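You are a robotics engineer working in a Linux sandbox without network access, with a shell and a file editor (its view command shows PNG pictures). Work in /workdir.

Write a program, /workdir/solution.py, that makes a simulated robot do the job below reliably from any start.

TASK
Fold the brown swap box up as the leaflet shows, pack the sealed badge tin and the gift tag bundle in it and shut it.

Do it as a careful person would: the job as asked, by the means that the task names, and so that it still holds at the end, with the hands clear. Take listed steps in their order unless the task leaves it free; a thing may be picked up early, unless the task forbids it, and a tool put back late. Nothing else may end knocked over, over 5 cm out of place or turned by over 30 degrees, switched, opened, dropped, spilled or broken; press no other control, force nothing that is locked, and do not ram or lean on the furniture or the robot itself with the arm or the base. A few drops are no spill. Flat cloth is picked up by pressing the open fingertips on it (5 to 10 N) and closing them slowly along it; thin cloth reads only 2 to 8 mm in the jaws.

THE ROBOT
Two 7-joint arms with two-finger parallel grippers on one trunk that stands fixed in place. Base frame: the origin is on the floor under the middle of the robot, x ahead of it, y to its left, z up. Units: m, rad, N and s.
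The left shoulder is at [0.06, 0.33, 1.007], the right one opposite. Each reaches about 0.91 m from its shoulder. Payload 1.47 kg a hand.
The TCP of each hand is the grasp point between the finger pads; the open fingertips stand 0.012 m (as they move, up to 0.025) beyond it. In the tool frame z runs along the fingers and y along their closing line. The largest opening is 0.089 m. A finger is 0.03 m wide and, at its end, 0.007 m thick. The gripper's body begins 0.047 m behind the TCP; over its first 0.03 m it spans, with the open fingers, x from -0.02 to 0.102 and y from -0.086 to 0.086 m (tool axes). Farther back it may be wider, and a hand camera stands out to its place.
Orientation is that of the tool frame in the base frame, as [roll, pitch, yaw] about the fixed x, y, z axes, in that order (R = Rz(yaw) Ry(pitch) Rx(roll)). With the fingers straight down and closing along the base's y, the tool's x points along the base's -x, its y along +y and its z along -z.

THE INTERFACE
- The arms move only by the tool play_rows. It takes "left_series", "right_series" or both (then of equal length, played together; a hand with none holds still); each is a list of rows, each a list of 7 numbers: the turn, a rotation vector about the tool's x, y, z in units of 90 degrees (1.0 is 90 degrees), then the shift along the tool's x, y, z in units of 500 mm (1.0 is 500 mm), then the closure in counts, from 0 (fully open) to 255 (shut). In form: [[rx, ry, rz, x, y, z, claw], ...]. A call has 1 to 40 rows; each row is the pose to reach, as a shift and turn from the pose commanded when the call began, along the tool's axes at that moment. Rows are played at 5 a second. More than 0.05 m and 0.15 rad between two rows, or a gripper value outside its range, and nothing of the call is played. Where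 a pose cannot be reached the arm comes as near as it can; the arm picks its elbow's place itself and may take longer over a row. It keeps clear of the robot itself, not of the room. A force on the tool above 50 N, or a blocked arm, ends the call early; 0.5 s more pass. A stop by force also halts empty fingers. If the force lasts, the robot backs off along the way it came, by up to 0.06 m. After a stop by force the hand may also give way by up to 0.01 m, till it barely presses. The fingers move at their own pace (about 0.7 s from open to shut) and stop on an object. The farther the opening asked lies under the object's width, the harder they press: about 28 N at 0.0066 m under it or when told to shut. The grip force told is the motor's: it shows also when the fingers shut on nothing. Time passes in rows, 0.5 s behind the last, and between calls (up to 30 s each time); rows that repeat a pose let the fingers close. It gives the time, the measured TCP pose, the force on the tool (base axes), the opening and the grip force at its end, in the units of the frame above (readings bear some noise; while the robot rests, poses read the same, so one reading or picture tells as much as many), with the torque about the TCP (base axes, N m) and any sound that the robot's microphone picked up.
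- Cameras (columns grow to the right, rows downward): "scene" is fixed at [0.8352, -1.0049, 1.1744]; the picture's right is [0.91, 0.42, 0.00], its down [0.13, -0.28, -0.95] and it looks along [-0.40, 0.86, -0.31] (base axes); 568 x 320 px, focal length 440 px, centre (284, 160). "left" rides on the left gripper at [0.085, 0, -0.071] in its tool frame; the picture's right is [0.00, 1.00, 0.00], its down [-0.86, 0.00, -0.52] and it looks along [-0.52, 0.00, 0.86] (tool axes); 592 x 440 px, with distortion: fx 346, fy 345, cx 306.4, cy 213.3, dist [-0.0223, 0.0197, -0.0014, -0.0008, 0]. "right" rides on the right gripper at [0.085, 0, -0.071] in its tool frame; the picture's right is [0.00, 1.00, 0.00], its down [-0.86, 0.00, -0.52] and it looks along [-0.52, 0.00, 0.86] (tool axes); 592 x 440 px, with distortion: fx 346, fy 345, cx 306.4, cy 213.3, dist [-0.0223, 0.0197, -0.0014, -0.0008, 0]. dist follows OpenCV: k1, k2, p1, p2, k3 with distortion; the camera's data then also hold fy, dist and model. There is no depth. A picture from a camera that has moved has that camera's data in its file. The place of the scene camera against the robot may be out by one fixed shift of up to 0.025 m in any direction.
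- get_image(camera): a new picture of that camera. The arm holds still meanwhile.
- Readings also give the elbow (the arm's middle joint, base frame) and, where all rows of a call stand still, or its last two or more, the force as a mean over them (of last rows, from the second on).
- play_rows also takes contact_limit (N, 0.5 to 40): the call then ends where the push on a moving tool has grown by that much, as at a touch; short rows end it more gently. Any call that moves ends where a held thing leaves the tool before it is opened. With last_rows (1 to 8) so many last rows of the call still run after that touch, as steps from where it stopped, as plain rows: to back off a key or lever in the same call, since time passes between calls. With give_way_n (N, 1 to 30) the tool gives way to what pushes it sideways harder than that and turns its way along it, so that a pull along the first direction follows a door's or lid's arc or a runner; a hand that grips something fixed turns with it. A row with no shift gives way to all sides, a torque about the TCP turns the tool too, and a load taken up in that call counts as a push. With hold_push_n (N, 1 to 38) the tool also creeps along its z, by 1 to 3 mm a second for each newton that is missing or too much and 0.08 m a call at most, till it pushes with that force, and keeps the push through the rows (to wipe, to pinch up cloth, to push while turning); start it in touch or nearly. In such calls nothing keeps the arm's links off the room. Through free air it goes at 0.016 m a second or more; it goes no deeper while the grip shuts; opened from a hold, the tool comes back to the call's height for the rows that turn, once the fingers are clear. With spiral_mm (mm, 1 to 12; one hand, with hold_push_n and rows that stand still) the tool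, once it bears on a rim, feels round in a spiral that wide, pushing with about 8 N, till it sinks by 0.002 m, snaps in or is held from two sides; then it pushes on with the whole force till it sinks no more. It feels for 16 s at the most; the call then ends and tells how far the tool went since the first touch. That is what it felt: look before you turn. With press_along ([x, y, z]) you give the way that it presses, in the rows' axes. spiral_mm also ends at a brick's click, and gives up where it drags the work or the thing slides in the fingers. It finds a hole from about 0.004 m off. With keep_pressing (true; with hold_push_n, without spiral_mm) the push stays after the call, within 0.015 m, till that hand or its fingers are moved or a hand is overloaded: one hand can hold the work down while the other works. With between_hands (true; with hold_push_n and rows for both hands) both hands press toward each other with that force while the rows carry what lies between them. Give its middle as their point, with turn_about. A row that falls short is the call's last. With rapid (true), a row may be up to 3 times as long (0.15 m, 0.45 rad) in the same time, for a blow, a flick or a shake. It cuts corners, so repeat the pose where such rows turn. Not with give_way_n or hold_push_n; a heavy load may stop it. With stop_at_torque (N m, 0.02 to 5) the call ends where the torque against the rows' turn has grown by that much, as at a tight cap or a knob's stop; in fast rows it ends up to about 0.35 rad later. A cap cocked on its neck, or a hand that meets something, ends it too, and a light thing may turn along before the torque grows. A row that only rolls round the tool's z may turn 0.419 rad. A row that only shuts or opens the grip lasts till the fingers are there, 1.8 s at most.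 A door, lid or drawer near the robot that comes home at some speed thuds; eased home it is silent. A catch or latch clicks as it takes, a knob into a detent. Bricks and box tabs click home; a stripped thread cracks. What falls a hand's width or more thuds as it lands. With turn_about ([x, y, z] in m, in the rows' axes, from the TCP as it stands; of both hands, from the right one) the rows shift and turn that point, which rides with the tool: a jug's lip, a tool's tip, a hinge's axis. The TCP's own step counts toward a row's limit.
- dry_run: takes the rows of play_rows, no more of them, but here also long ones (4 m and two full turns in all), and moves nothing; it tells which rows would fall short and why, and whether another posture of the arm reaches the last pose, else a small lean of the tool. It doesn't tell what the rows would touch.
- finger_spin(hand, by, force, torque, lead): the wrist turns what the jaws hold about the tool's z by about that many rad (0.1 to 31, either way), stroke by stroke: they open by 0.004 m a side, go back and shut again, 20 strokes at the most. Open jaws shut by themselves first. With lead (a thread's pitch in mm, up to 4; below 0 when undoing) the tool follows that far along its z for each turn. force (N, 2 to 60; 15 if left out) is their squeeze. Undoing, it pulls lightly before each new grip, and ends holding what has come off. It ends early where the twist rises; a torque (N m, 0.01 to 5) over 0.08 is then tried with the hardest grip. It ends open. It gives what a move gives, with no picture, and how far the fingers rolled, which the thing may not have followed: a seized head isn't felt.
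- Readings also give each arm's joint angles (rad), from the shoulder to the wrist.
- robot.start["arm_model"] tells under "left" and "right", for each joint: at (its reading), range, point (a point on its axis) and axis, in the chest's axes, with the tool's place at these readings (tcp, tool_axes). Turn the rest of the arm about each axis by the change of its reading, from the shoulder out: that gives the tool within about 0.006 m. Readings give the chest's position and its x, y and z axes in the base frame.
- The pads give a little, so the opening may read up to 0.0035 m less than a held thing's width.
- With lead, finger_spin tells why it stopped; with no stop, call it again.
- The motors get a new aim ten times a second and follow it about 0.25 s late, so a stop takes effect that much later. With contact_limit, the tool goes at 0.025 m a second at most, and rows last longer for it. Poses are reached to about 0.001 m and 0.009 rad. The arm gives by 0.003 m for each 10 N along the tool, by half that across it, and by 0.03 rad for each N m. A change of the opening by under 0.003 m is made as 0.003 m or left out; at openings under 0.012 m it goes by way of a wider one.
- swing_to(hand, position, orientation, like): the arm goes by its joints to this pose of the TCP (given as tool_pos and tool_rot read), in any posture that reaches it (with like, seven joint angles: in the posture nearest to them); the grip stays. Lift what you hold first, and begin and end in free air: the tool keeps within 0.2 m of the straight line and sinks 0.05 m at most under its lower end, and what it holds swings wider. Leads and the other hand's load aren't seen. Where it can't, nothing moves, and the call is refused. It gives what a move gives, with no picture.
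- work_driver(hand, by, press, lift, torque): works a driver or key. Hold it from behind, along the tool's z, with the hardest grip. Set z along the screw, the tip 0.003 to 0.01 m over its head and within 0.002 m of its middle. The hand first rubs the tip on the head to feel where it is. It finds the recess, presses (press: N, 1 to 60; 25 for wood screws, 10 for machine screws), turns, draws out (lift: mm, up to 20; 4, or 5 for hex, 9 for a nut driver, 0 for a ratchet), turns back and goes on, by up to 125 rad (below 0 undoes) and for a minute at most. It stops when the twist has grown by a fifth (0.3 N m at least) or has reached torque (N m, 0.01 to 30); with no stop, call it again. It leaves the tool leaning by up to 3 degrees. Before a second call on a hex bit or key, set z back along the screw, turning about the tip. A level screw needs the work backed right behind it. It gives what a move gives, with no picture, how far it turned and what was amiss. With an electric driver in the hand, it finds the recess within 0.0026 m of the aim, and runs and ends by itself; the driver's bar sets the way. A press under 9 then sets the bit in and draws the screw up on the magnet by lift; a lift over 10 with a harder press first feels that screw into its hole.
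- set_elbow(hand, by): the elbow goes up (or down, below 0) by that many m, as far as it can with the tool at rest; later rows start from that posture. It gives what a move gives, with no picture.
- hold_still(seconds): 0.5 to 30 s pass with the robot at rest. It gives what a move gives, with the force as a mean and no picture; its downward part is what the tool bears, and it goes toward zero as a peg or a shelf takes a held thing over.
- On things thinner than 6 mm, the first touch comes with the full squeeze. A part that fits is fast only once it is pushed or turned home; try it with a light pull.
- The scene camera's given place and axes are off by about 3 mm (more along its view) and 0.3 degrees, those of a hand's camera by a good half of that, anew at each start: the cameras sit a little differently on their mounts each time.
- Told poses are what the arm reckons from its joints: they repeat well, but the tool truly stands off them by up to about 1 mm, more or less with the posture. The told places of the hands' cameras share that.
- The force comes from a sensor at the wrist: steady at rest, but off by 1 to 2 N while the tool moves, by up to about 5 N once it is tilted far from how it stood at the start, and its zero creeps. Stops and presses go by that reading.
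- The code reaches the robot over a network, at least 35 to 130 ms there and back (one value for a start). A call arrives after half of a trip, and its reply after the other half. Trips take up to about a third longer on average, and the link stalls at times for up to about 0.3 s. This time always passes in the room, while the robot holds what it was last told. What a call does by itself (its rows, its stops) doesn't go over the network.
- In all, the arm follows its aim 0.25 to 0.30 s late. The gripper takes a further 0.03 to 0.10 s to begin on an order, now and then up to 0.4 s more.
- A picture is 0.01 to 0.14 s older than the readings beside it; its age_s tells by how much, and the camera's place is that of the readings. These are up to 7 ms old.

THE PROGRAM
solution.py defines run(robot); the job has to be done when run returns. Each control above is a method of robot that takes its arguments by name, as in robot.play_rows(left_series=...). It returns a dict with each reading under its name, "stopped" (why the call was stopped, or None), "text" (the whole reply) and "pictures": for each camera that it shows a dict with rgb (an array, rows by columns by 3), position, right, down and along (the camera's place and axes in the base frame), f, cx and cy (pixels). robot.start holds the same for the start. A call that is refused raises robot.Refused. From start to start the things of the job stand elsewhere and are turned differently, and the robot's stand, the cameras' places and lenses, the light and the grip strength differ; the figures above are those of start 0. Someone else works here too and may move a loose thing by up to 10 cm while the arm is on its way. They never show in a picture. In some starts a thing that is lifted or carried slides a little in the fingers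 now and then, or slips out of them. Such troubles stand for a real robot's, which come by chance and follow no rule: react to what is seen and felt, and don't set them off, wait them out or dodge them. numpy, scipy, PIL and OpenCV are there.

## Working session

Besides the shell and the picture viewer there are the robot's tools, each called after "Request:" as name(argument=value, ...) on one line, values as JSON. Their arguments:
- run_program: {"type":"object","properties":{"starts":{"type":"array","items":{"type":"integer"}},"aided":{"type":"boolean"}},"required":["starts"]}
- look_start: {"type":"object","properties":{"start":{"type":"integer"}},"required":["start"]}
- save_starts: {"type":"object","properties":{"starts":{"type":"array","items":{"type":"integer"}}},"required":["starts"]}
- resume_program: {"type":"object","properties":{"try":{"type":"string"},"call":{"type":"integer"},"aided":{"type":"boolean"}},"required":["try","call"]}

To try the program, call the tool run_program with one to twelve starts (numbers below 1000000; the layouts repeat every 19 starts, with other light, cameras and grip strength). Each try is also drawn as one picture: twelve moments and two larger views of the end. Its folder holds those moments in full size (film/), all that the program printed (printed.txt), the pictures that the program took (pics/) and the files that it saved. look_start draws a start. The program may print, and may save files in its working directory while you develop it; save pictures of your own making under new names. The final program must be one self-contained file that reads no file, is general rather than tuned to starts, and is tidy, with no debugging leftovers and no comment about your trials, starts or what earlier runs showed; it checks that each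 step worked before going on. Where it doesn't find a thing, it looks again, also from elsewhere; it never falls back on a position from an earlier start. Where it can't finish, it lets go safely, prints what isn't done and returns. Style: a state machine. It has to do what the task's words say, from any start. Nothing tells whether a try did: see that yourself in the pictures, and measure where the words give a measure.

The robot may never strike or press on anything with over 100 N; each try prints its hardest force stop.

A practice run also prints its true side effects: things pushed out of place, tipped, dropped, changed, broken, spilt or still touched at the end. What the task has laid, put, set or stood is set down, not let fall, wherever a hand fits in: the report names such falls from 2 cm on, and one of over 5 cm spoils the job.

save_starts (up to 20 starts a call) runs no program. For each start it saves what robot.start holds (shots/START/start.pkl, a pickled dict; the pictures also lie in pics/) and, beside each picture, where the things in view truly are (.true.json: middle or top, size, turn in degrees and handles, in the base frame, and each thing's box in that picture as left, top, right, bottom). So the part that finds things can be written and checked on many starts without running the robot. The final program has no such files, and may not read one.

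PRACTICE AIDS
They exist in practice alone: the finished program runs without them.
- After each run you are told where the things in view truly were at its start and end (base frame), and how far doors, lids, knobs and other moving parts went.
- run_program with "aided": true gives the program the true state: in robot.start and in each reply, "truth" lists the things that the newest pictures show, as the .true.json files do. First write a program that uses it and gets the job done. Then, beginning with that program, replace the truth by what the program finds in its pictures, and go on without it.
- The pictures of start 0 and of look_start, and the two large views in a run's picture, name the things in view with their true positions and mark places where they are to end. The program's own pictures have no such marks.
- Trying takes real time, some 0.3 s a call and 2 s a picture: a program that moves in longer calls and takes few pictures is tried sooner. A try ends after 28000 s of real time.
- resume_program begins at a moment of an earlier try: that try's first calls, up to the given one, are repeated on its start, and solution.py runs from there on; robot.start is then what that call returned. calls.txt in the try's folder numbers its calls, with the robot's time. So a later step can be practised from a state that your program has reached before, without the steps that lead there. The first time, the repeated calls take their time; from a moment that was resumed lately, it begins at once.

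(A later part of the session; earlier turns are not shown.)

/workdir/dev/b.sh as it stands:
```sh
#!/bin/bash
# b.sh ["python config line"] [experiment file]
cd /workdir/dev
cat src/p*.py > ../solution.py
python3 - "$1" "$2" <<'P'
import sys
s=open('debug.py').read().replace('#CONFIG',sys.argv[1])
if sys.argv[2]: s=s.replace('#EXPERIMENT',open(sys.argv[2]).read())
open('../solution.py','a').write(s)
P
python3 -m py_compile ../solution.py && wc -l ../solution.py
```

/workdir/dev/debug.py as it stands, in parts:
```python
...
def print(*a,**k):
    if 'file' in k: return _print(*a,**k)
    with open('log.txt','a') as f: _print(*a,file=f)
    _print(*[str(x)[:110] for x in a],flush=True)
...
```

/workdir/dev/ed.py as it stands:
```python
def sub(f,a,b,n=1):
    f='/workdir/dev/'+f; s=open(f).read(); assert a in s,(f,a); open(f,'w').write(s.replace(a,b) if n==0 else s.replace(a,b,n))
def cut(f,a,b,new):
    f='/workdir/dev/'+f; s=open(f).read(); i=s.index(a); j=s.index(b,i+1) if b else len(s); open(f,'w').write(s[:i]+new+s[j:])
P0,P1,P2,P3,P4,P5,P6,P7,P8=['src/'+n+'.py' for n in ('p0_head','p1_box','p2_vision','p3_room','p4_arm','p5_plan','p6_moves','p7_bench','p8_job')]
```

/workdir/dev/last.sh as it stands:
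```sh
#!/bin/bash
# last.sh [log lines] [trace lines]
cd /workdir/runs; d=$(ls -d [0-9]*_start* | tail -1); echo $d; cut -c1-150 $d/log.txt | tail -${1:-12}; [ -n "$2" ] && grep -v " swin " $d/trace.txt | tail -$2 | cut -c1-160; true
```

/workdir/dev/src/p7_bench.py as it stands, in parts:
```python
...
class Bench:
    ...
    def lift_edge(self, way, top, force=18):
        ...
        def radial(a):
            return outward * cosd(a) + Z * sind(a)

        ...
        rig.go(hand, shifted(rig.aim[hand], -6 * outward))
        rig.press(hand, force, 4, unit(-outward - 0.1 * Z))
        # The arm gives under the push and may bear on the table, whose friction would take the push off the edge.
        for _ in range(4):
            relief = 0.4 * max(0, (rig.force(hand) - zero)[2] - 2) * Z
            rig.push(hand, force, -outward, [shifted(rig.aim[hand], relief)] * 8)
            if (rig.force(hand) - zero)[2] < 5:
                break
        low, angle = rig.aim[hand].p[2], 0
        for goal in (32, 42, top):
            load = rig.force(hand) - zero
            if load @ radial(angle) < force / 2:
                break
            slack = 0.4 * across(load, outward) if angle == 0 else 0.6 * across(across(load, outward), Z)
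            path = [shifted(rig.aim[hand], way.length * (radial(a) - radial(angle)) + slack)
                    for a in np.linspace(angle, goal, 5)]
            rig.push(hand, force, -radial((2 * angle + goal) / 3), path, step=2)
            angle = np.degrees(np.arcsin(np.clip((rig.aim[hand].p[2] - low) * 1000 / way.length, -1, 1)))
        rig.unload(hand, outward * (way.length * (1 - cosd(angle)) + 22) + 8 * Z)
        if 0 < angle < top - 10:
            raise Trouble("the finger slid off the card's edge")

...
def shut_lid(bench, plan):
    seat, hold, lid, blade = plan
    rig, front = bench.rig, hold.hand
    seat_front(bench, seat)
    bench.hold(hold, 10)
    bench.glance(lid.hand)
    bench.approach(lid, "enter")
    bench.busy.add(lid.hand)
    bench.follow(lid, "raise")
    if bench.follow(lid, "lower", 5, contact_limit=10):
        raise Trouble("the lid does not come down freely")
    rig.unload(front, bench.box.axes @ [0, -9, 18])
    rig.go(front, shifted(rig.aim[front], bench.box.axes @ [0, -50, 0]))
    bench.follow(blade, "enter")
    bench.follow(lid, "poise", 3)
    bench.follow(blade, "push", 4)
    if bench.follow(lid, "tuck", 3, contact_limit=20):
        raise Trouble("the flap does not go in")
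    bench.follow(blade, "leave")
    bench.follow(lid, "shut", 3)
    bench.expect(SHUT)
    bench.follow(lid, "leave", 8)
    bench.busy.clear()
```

Request:
resume_program(try="085_start40", call=14, aided=true)

```text
start 40: the program ran to its end; ended at 459 s after 206 calls; force stops 0; side effects: swap box is still touched; picture: runs/087_start40/film.png
truly, at the start (base frame, m): brown swap box middle [0.6, 0.011, 0.736], turned -30.0 degrees; sealed badge tin middle [0.878, -0.064, 0.743], turned 90.0 degrees; brown swap box inside top [0.601, 0.012, 0.738], turned -30.0 degrees; gift tag bundle middle [0.476, 0.162, 0.743], turned -24.0 degrees; brown swap box inner wall middle [0.526, -0.117, 0.736], turned to 0.0 degrees (shut 90.0, open 0.0); tape measure case middle [0.389, 0.007, 0.771], turned -30.0 degrees; brown swap box wall top middle [0.538, -0.096, 0.736], turned to 0.0 degrees (shut 90.0, open 0.0); brown swap box left front ear middle [0.465, -0.027, 0.736], turned to -0.0 degrees (shut 90.0, open 0.0); brown swap box front wall middle [0.551, -0.074, 0.736], turned to -0.0 degrees (shut 90.0, open 0.0); brown swap box right front ear middle [0.635, -0.125, 0.736], turned to -0.0 degrees (shut 90.0, open 0.0); brown swap box left side middle [0.515, 0.06, 0.736], turned to 0.0 degrees (shut 90.0, open 0.0); brown swap box left back ear middle [0.564, 0.144, 0.736], turned to 0.0 degrees (shut 90.0, open 0.0); brown swap box right side middle [0.685, -0.038, 0.736], turned to 0.0 degrees (shut 90.0, open 0.0); brown swap box left lid wing middle [0.62, 0.223, 0.736], turned to 0.0 degrees (shut 90.0, open 0.0); brown swap box back wall middle [0.649, 0.096, 0.736], turned to -0.0 degrees (shut 90.0, open 0.0); brown swap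 box right back ear middle [0.733, 0.046, 0.736], turned to 0.0 degrees (shut 90.0, open 0.0)
truly, at the end (base frame, m): brown swap box middle [0.563, 0.057, 0.736], turned 8.0 degrees; sealed badge tin middle [0.878, -0.064, 0.743], turned 90.0 degrees; brown swap box inside top [0.563, 0.058, 0.738], turned 8.0 degrees; gift tag bundle middle [0.658, -0.275, 0.743], turned -30.0 degrees; brown swap box inner wall middle [0.583, -0.086, 0.748], turned to 31.5 degrees (shut 90.0, open 0.0); brown swap box back wall middle [0.55, 0.154, 0.737], turned to 0.1 degrees (shut 90.0, open 0.0); brown swap box wall top middle [0.58, -0.065, 0.737], turned to 0.8 degrees (shut 90.0, open 0.0); brown swap box front wall middle [0.577, -0.041, 0.737], turned to 0.1 degrees (shut 90.0, open 0.0); brown swap box left back ear middle [0.489, 0.125, 0.766], turned to 79.4 degrees (shut 90.0, open 0.0); brown swap box right back ear middle [0.616, 0.144, 0.766], turned to 76.2 degrees (shut 90.0, open 0.0); brown swap box left front ear middle [0.513, -0.028, 0.768], turned to 82.7 degrees (shut 90.0, open 0.0); brown swap box right front ear middle [0.634, -0.011, 0.767], turned to 81.7 degrees (shut 90.0, open 0.0); brown swap box left side middle [0.478, 0.045, 0.756], turned to 64.3 degrees (shut 90.0, open 0.0); brown swap box right side middle [0.648, 0.069, 0.756], turned to 65.2 degrees (shut 90.0, open 0.0); brown swap box lid middle [0.537, 0.246, 0.737], turned to -0.1 degrees (shut 90.0, open 0.0); brown swap box left lid wing middle [0.449, 0.237, 0.737], turned to 0.0 degrees (shut 90.0, open 0.0)
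truly, parts that move: brown swap box inner wall turns from 90 (shut) to 0 (open) degrees: 0 at the start, 0 to 63.7 on the way, 31.5 at the end; brown swap box wall top turns from 90 (shut) to 0 (open) degrees: 0 at the start, 0 to 14.6 on the way, 0.8 at the end; brown swap box left front ear turns from 90 (shut) to 0 (open) degrees: -0 at the start, -13.9 to 82.9 on the way, 82.7 at the end; brown swap box front wall turns from 90 (shut) to 0 (open) degrees: -0 at the start, -0.1 to 9.6 on the way, 0.1 at the end; brown swap box right front ear turns from 90 (shut) to 0 (open) degrees: -0 at the start, -7.6 to 81.9 on the way, 81.7 at the end; brown swap box left side turns from 90 (shut) to 0 (open) degrees: 0 at the start, 0 to 141.8 on the way, 64.3 at the end; brown swap box left back ear turns from 90 (shut) to 0 (open) degrees: 0 at the start, -13.8 to 79.5 on the way, 79.4 at the end; brown swap box right side turns from 90 (shut) to 0 (open) degrees: 0 at the start, 0 to 138.7 on the way, 65.2 at the end
Trying to raise the front wall: the finger slid off the card's edge
```

```bash
cd /workdir/runs; r=087_start40; grep -A1 "hold_pu=18" $r/trace.txt | cut -c1-125; tail -2 $r/trace.txt | cut -c1-125; for r in 084_start44 084_start54; do c=$(grep -B1 -m1 "== recover" $r/log.txt | grep -o "^\[[0-9]*" | tail -1 | tr -d '['); grep -A1 "slid off" $r/log.txt | tail -1; done; awk '/hold_pu=18/{n++} n>=11 && n<=15 && /hold_pu=18/' 084_start44/trace.txt | cut -c1-125
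```

```text
29 play hold_pu=18 L[-87,16,2] w63 F[-14,1,12] r[1,-33,6] w0 F[-5,-8,34]  @(604, 13, -30) 
30 play hold_pu=18 L[-87,15,2] w64 F[-17,3,8] r[0,-33,6] w0 F[0,-6,35]  @(609, 11, -31) 
31 play hold_pu=18 L[-87,16,2] w63 F[-17,3,3] r[0,-34,6] w0 F[2,-5,34]  @(611, 10, -31) 
32 play hold_pu=18 L[-78,16,28] w63 F[-16,3,6] r[-1,-34,6] w0 F[4,-4,34] S-=37 @(614, 8, -32) 
33 play hold_pu=18 L[-74,16,33] w63 F[-15,1,9] r[-1,-34,6] w0 F[5,-4,34] S-=46 
34 play hold_pu=18 L[-67,16,39] w63 F[-11,0,11] r[-1,-34,6] w0 F[5,-4,34] S-=59 
35 play  L[-106,15,43] w60 F[0,0,0] r[-1,-34,6] w0 F[4,-4,35] S-=26 
--
110 play hold_pu=18 L[88,17,3] w62 F[15,-1,0] r[0,-34,5] w0 F[-9,-4,36]  
111 play hold_pu=18 L[88,17,4] w63 F[17,0,0] r[0,-34,5] w0 F[-10,-4,36] S+=3 @(557, 59, 8) 
112 play hold_pu=18 L[78,17,29] w63 F[14,2,5] r[0,-34,6] w0 F[-10,-4,36] S+=39 
113 play hold_pu=18 L[73,17,34] w63 F[14,2,8] r[0,-34,6] w0 F[-10,-4,36] S+=50 
114 play hold_pu=18 L[66,17,39] w63 F[12,2,12] r[0,-34,6] w0 F[-9,-3,36] S+=61 
115 play  L[93,14,32] w60 F[0,0,0] r[1,-34,6] w0 F[-9,-3,36] S+=28 
--
215 play hold_pu=18 l[-1,31,4] w0 F[-8,5,36] R[0,-135,2] w63 F[-2,-14,6]  
216 play hold_pu=18 l[-1,31,4] w0 F[-8,5,36] R[0,-135,1] w63 F[-1,-18,5]  
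217 play hold_pu=18 l[-1,31,4] w0 F[-6,6,35] R[0,-125,29] w63 F[-1,-15,7] WT=15 IW=26 @(563, 57, 8) 
218 play hold_pu=18 l[-1,31,4] w0 F[-6,6,35] R[0,-121,33] w63 F[-2,-15,11] WT=11 IW=38 
219 play hold_pu=18 l[-1,31,4] w0 F[-6,6,35] R[-5,-98,31] w60 F[0,-3,1] FW=10 IW=64 
220 play  l[-1,31,4] w0 F[-6,5,36] R[-4,-130,38] w60 F[0,0,0] FW=0 WT=1 IW=32 
219 play hold_pu=18 l[-1,31,4] w0 F[-6,6,35] R[-5,-98,31] w60 F[0,-3,1] FW=10 IW=64 
220 play  l[-1,31,4] w0 F[-6,5,36] R[-4,-130,38] w60 F[0,0,0] FW=0 WT=1 IW=32 
[220] == recover IW=34 off(5,-4,-0)
[273] == recover IW=40 off(3,-1,-1)
215 play hold_pu=18 L[-1,-135,2] w63 F[5,-14,10] r[2,29,4] w0 F[11,3,34]  
216 play hold_pu=18 L[-1,-135,2] w64 F[4,-18,10] r[2,29,4] w0 F[10,4,34]  @(552, -172, 177) 
217 play hold_pu=18 L[0,-127,28] w63 F[-1,-15,6] r[2,29,4] w0 F[9,6,33] WT=15 IW=22 @(553, -175, 177) 
218 play hold_pu=18 L[-1,-122,34] w63 F[1,-14,9] r[2,28,4] w0 F[11,7,36] WT=12 IW=36 
219 play hold_pu=18 L[5,-102,34] w60 F[-1,-2,1] r[2,28,4] w0 F[10,6,37] FW=3 WT=9 IW=70 
```

```bash
cd /workdir/dev; python3 - <<'P'
exec(open('ed.py').read())
sub(P7,"low, angle = rig.aim[hand].p[2], 0","low, angle, slid = rig.aim[hand].p[2], 0, False")
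sub(P7,'''            if load @ radial(angle) < force / 2:
''','''            if load @ radial(angle) < force / 2:
                slid = angle > 0
''')
sub(P7,"        if 0 < angle < top - 10:\n","        if slid:\n")
P
./b.sh "RESUME=('085_start37',538); ONCE=True; STEPS=1"
```

```text
2453 ../solution.py
```

Request:
resume_program(try="085_start37", call=538, aided=true)

```text
start 37: the program ran to its end; ended at 1098 s after 21 calls; force stops 0; side effects: swap box roll is still touched; swap box inner is still touched; swap box lid is still touched; swap box front is still touched; picture: runs/088_start37/film.png
truly, at the start (base frame, m): brown swap box middle [0.536, 0.009, 0.736], turned -31.0 degrees; sealed badge tin middle [0.719, -0.08, 0.743], turned -81.0 degrees; brown swap box inside top [0.537, 0.01, 0.738], turned -31.0 degrees; gift tag bundle middle [0.432, 0.191, 0.743], turned 62.0 degrees; brown swap box left lid wing middle [0.558, 0.221, 0.736], turned to 0.0 degrees (shut 90.0, open 0.0); brown swap box left back ear middle [0.501, 0.142, 0.736], turned to 0.0 degrees (shut 90.0, open 0.0); brown swap box inner wall middle [0.46, -0.118, 0.736], turned to 0.0 degrees (shut 90.0, open 0.0); brown swap box wall top middle [0.473, -0.097, 0.736], turned to 0.0 degrees (shut 90.0, open 0.0); brown swap box lid middle [0.633, 0.173, 0.736], turned to 0.0 degrees (shut 90.0, open 0.0); brown swap box front wall middle [0.486, -0.076, 0.736], turned to -0.0 degrees (shut 90.0, open 0.0); brown swap box left side middle [0.451, 0.059, 0.736], turned to 0.0 degrees (shut 90.0, open 0.0); brown swap box back wall middle [0.586, 0.093, 0.736], turned to -0.0 degrees (shut 90.0, open 0.0); brown swap box lid flap middle [0.678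, 0.249, 0.736], turned to 0.0 degrees (shut 90.0, open 0.0); brown swap box left front ear middle [0.4, -0.028, 0.736], turned to -0.0 degrees (shut 90.0, open 0.0); brown swap box right front ear middle [0.569, -0.128, 0.736], turned to -0.0 degrees (shut 90.0, open 0.0); tape measure case middle [0.319, 0.007, 0.771], turned -30.0 degrees
truly, at the end (base frame, m): brown swap box middle [0.532, 0.038, 0.736], turned 28.0 degrees; sealed badge tin middle [0.558, 0.056, 0.746], turned -88.0 degrees; brown swap box inside top [0.531, 0.039, 0.738], turned 28.0 degrees; gift tag bundle middle [0.506, 0.025, 0.746], turned 27.0 degrees; brown swap box wall top middle [0.566, -0.027, 0.78], turned to 87.3 degrees (shut 90.0, open 0.0); brown swap box lid middle [0.522, 0.055, 0.823], turned to 51.8 degrees (shut 90.0, open 0.0); brown swap box front wall middle [0.567, -0.03, 0.758], turned to 89.5 degrees (shut 90.0, open 0.0); brown swap box inner wall middle [0.564, -0.024, 0.759], turned to 92.1 degrees (shut 90.0, open 0.0); brown swap box left front ear middle [0.522, -0.05, 0.758], turned to 89.6 degrees (shut 90.0, open 0.0); brown swap box lid flap middle [0.557, -0.01, 0.865], turned to 45.3 degrees (shut 90.0, open 0.0); brown swap box back wall middle [0.496, 0.105, 0.758], turned to 90.6 degrees (shut 90.0, open 0.0); brown swap box right lid wing middle [0.591, 0.078, 0.812], turned to 93.5 degrees (shut 90.0, open 0.0); brown swap box left lid wing middle [0.465, 0.011, 0.812], turned to 92.9 degrees (shut 90.0, open 0.0); brown swap box right back ear middle [0.544, 0.127, 0.758], turned to 90.1 degrees (shut 90.0, open 0.0); brown swap box left back ear middle [0.451, 0.078, 0.758], turned to 90.1 degrees (shut 90.0, open 0.0); brown swap box right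 side middle [0.599, 0.074, 0.758], turned to 89.0 degrees (shut 90.0, open 0.0)
truly, parts that move: brown swap box left lid wing turns from 90 (shut) to 0 (open) degrees: 0 at the start, -0.2 to 170.5 on the way, 92.9 at the end; brown swap box left back ear turns from 90 (shut) to 0 (open) degrees: 0 at the start, -12.9 to 95 on the way, 90.1 at the end; brown swap box inner wall turns from 90 (shut) to 0 (open) degrees: 0 at the start, 0 to 123.8 on the way, 92.1 at the end; brown swap box wall top turns from 90 (shut) to 0 (open) degrees: 0 at the start, -0.5 to 88.1 on the way, 87.3 at the end; brown swap box lid turns from 90 (shut) to 0 (open) degrees: 0 at the start, -0.4 to 51.8 on the way, 51.8 at the end; brown swap box front wall turns from 90 (shut) to 0 (open) degrees: -0 at the start, -0.1 to 90.7 on the way, 89.5 at the end; brown swap box left side turns from 90 (shut) to 0 (open) degrees: 0 at the start, 0 to 141.3 on the way, 89 at the end; brown swap box back wall turns from 90 (shut) to 0 (open) degrees: -0 at the start, -1.3 to 90.6 on the way, 90.6 at the end
Trying to shut the lid: the lid does not come down freely
```

```bash
cd /workdir/dev; ./last.sh 3 0 | head -5; grep -v " swin " ../runs/088*/trace.txt | grep -A5 -B2 "contact=20" | cut -c1-140
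```

```text
088_start37
Trying to shut the lid: the lid does not come down freely
[559] == recover off(-1,4,-1)
[559] stop off(-1,4,-1)
```

```bash
cd /workdir/dev; grep -v " swin " ../runs/088*/trace.txt | tail -9 | cut -c1-170; tail -8 ../runs/088*/log.txt | cut -c1-120; grep -h "contact=10" ../runs/085_*/trace.txt | cut -c1-120 | head -9; python3 - <<'P'
from PIL import Image
import glob
fs=sorted(glob.glob('/workdir/runs/088_start37/film/*')); print([f.split('/')[-1] for f in fs])
P
```

```text
546 play  R[-1,-70,69] w0 F[-1,-1,0] WT=86 @(530, 39, 28) 
547 play  R[-27,-71,175] w0 F[-1,-1,1]  
550 play  R[0,-65,58] w0 F[0,-1,0]  
551 play contact=3 R[0,-65,50] w0 F[-1,-1,1]  stopped in row 7 (right hand): the force
552 play hold_pu=10 keep_pr=True R[0,-65,47] w0 F[-3,0,10]  
556 play  L[-26,272,186] w0 F[0,1,-1] r[1,-65,47] w0 F[-3,-1,10]  
557 play  L[2,252,49] w0 F[0,1,-1] r[0,-65,47] w0 F[-3,-1,11]  
558 play  L[0,54,91] w0 F[-1,2,1] r[1,-64,47] w0 F[-3,0,10] BE-=90 BE+=90 WT=88 BW=91 LID=25 
559 play contact=10 L[-1,35,76] w0 F[0,2,0] r[0,-64,47] w0 F[-2,-2,10] LID=52 FL=45 @(532, 38, 28) stopped in row 9 (left hand): the force 
[544]     r down [-1, -1, 1] W-=93 off(0,3,-0)
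[551]     r down [-1, -1, 1] off(-1,3,-0)
[554]   see l81 m=0.91 err(-0.4,1.6,-0.6)
[558]     l raise [-1, 2, 1] BE-=90 BE+=90 BW=91 LID=25
[559]     l lower [0, 2, 0] LID=52 off(-1,4,-1)
Trying to shut the lid: the lid does not come down freely
[559] == recover off(-1,4,-1)
[559] stop off(-1,4,-1)
559 play contact=10 L[-1,29,71] w0 F[0,2,0] r[-1,-66,48] w0 F[-3,-1,11] LID=60 
598 play contact=10 L[-3,27,68] w0 F[0,1,0] r[-1,-67,48] w0 F[-3,-1,10] BE-=90 BE+=90 BW=90 LID=64 
658 play contact=10 L[-1,27,69] w0 F[0,2,0] r[-3,-68,48] w0 F[-1,0,10] LID=66 
639 play contact=10 L[0,25,70] w0 F[0,0,2] r[0,-68,49] w0 F[-2,-1,9] LID=65 
623 play contact=10 L[-2,26,71] w0 F[0,3,2] r[-2,-67,49] w0 F[-3,-1,10] LID=63 FL=46 
580 play contact=10 L[0,28,69] w0 F[0,1,1] r[-1,-67,49] w0 F[-2,1,10] LID=65 
601 play contact=10 L[0,27,70] w0 F[-2,5,4] r[1,-67,50] w0 F[0,1,10] LID=64 
638 play contact=10 l[2,-69,49] w0 F[2,0,10] R[2,26,69] w0 F[0,1,3] LID=67 
612 play contact=10 L[-1,27,70] w0 F[-1,4,5] r[-2,-66,49] w0 F[-2,-1,10] LID=64 
['00_0s.png', '01_42s.png', '02_84s.png', '03_124s.png', '04_177s.png', '05_248s.png', '06_354s.png', '07_499s.png', '08_691s.png', '09_809s.png', '10_946s.png', '11_1098s.png']
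```

```bash
cd /workdir/dev; python3 - <<'P'
exec(open('ed.py').read())
sub(P7,'''"lower", 5, contact_limit=10)''','''"lower", 5, contact_limit=16)''')
P
./b.sh "RESUME=('085_start37',538); STEPS=1"
```

```text
2453 ../solution.py
```

Request:
resume_program(try="085_start37", call=538, aided=true)

```text
start 37: the program ran to its end; ended at 1140 s after 41 calls; force stops 0; side effects: none; picture: runs/089_start37/film.png
truly, at the start (base frame, m): brown swap box middle [0.536, 0.009, 0.736], turned -31.0 degrees; sealed badge tin middle [0.719, -0.08, 0.743], turned -81.0 degrees; brown swap box inside top [0.537, 0.01, 0.738], turned -31.0 degrees; gift tag bundle middle [0.432, 0.191, 0.743], turned 62.0 degrees; brown swap box left lid wing middle [0.558, 0.221, 0.736], turned to 0.0 degrees (shut 90.0, open 0.0); brown swap box left back ear middle [0.501, 0.142, 0.736], turned to 0.0 degrees (shut 90.0, open 0.0); brown swap box inner wall middle [0.46, -0.118, 0.736], turned to 0.0 degrees (shut 90.0, open 0.0); brown swap box wall top middle [0.473, -0.097, 0.736], turned to 0.0 degrees (shut 90.0, open 0.0); brown swap box lid middle [0.633, 0.173, 0.736], turned to 0.0 degrees (shut 90.0, open 0.0); brown swap box front wall middle [0.486, -0.076, 0.736], turned to -0.0 degrees (shut 90.0, open 0.0); brown swap box left side middle [0.451, 0.059, 0.736], turned to 0.0 degrees (shut 90.0, open 0.0); brown swap box back wall middle [0.586, 0.093, 0.736], turned to -0.0 degrees (shut 90.0, open 0.0); brown swap box lid flap middle [0.678, 0.249, 0.736], turned to 0.0 degrees (shut 90.0, open 0.0); brown swap box left front ear middle [0.4, -0.028, 0.736], turned to -0.0 degrees (shut 90.0, open 0.0); brown swap box right front ear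 middle [0.569, -0.128, 0.736], turned to -0.0 degrees (shut 90.0, open 0.0); tape measure case middle [0.319, 0.007, 0.771], turned -30.0 degrees
truly, at the end (base frame, m): brown swap box middle [0.531, 0.038, 0.736], turned 28.0 degrees; brown swap box inside top [0.53, 0.039, 0.738], turned 28.0 degrees
truly, parts that move: brown swap box left lid wing turns from 90 (shut) to 0 (open) degrees: 0 at the start, 0 to 92.9 on the way, 92.9 at the end; brown swap box left back ear turns from 90 (shut) to 0 (open) degrees: 0 at the start, 0 to 90.1 on the way, 89.4 at the end; brown swap box inner wall turns from 90 (shut) to 0 (open) degrees: 0 at the start, 0 to 92.8 on the way, 92.8 at the end; brown swap box wall top turns from 90 (shut) to 0 (open) degrees: 0 at the start, 0 to 87.6 on the way, 86.2 at the end; brown swap box lid turns from 90 (shut) to 0 (open) degrees: 0 at the start, -0.4 to 93.5 on the way, 93.5 at the end; brown swap box front wall turns from 90 (shut) to 0 (open) degrees: -0 at the start, -0 to 90.6 on the way, 89.3 at the end; brown swap box left side turns from 90 (shut) to 0 (open) degrees: 0 at the start, 0 to 89.2 on the way, 89.2 at the end; brown swap box back wall turns from 90 (shut) to 0 (open) degrees: -0 at the start, -0 to 90.6 on the way, 87.8 at the end
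The box is folded, packed and shut.
```

```bash
cd /workdir/dev; ./last.sh 3 0 | head -5; grep -v " swin " ../runs/089*/trace.txt | grep -A10 "contact=16" | cut -c1-140
```

```text
089_start37
[578] == finish 
The box is folded, packed and shut.
[579] final S-=89 S+=89 FE-=90 FE+=90 BE-=89 BE+=89 FW=89 WT=86 IW=93 BW=88 LID=94 W-=93 W+=94 FL=86 t=1140
559 play contact=16 L[0,29,68] w0 F[-1,4,3] r[1,-65,47] w0 F[-3,-1,10] LID=62 
560 play  l[0,29,68] w0 F[0,1,1] R[0,-72,60] w0 F[-1,0,0] LID=64 
561 play  l[0,30,68] w0 F[0,0,0] R[-1,-123,59] w0 F[-1,0,0]  
562 play  l[0,30,68] w0 F[-1,1,0] R[-1,-124,63] w0 F[-1,-1,0]  
563 play  L[1,27,62] w0 F[0,1,0] r[-1,-125,63] w0 F[0,-1,0] LID=71 
564 play  l[1,28,64] w0 F[-2,4,6] R[-1,-77,51] w0 F[0,-4,0] LID=67 FL=101 
565 play contact=20 L[1,25,54] w0 F[-3,5,11] r[-2,-78,50] w0 F[0,-5,1] LID=79 FL=110 @(531, 38, 28) 
566 play  l[0,25,48] w0 F[0,1,0] R[-2,-112,58] w0 F[-1,-1,0] BW=88 LID=91 FL=88 
567 play  L[0,25,45] w0 F[-1,1,4] r[-2,-112,58] w0 F[0,-1,0] LID=93 
568 play  L[0,25,108] w0 F[0,1,-1] r[-2,-112,58] w0 F[-1,-1,0] FL=86 
569 play  R[-16,-112,117] w0 F[-1,-1,0]  
```

```bash
cd /workdir/dev; ./b.sh ""; rm -rf src_090; cp -r src src_090
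```

```text
2453 ../solution.py
```

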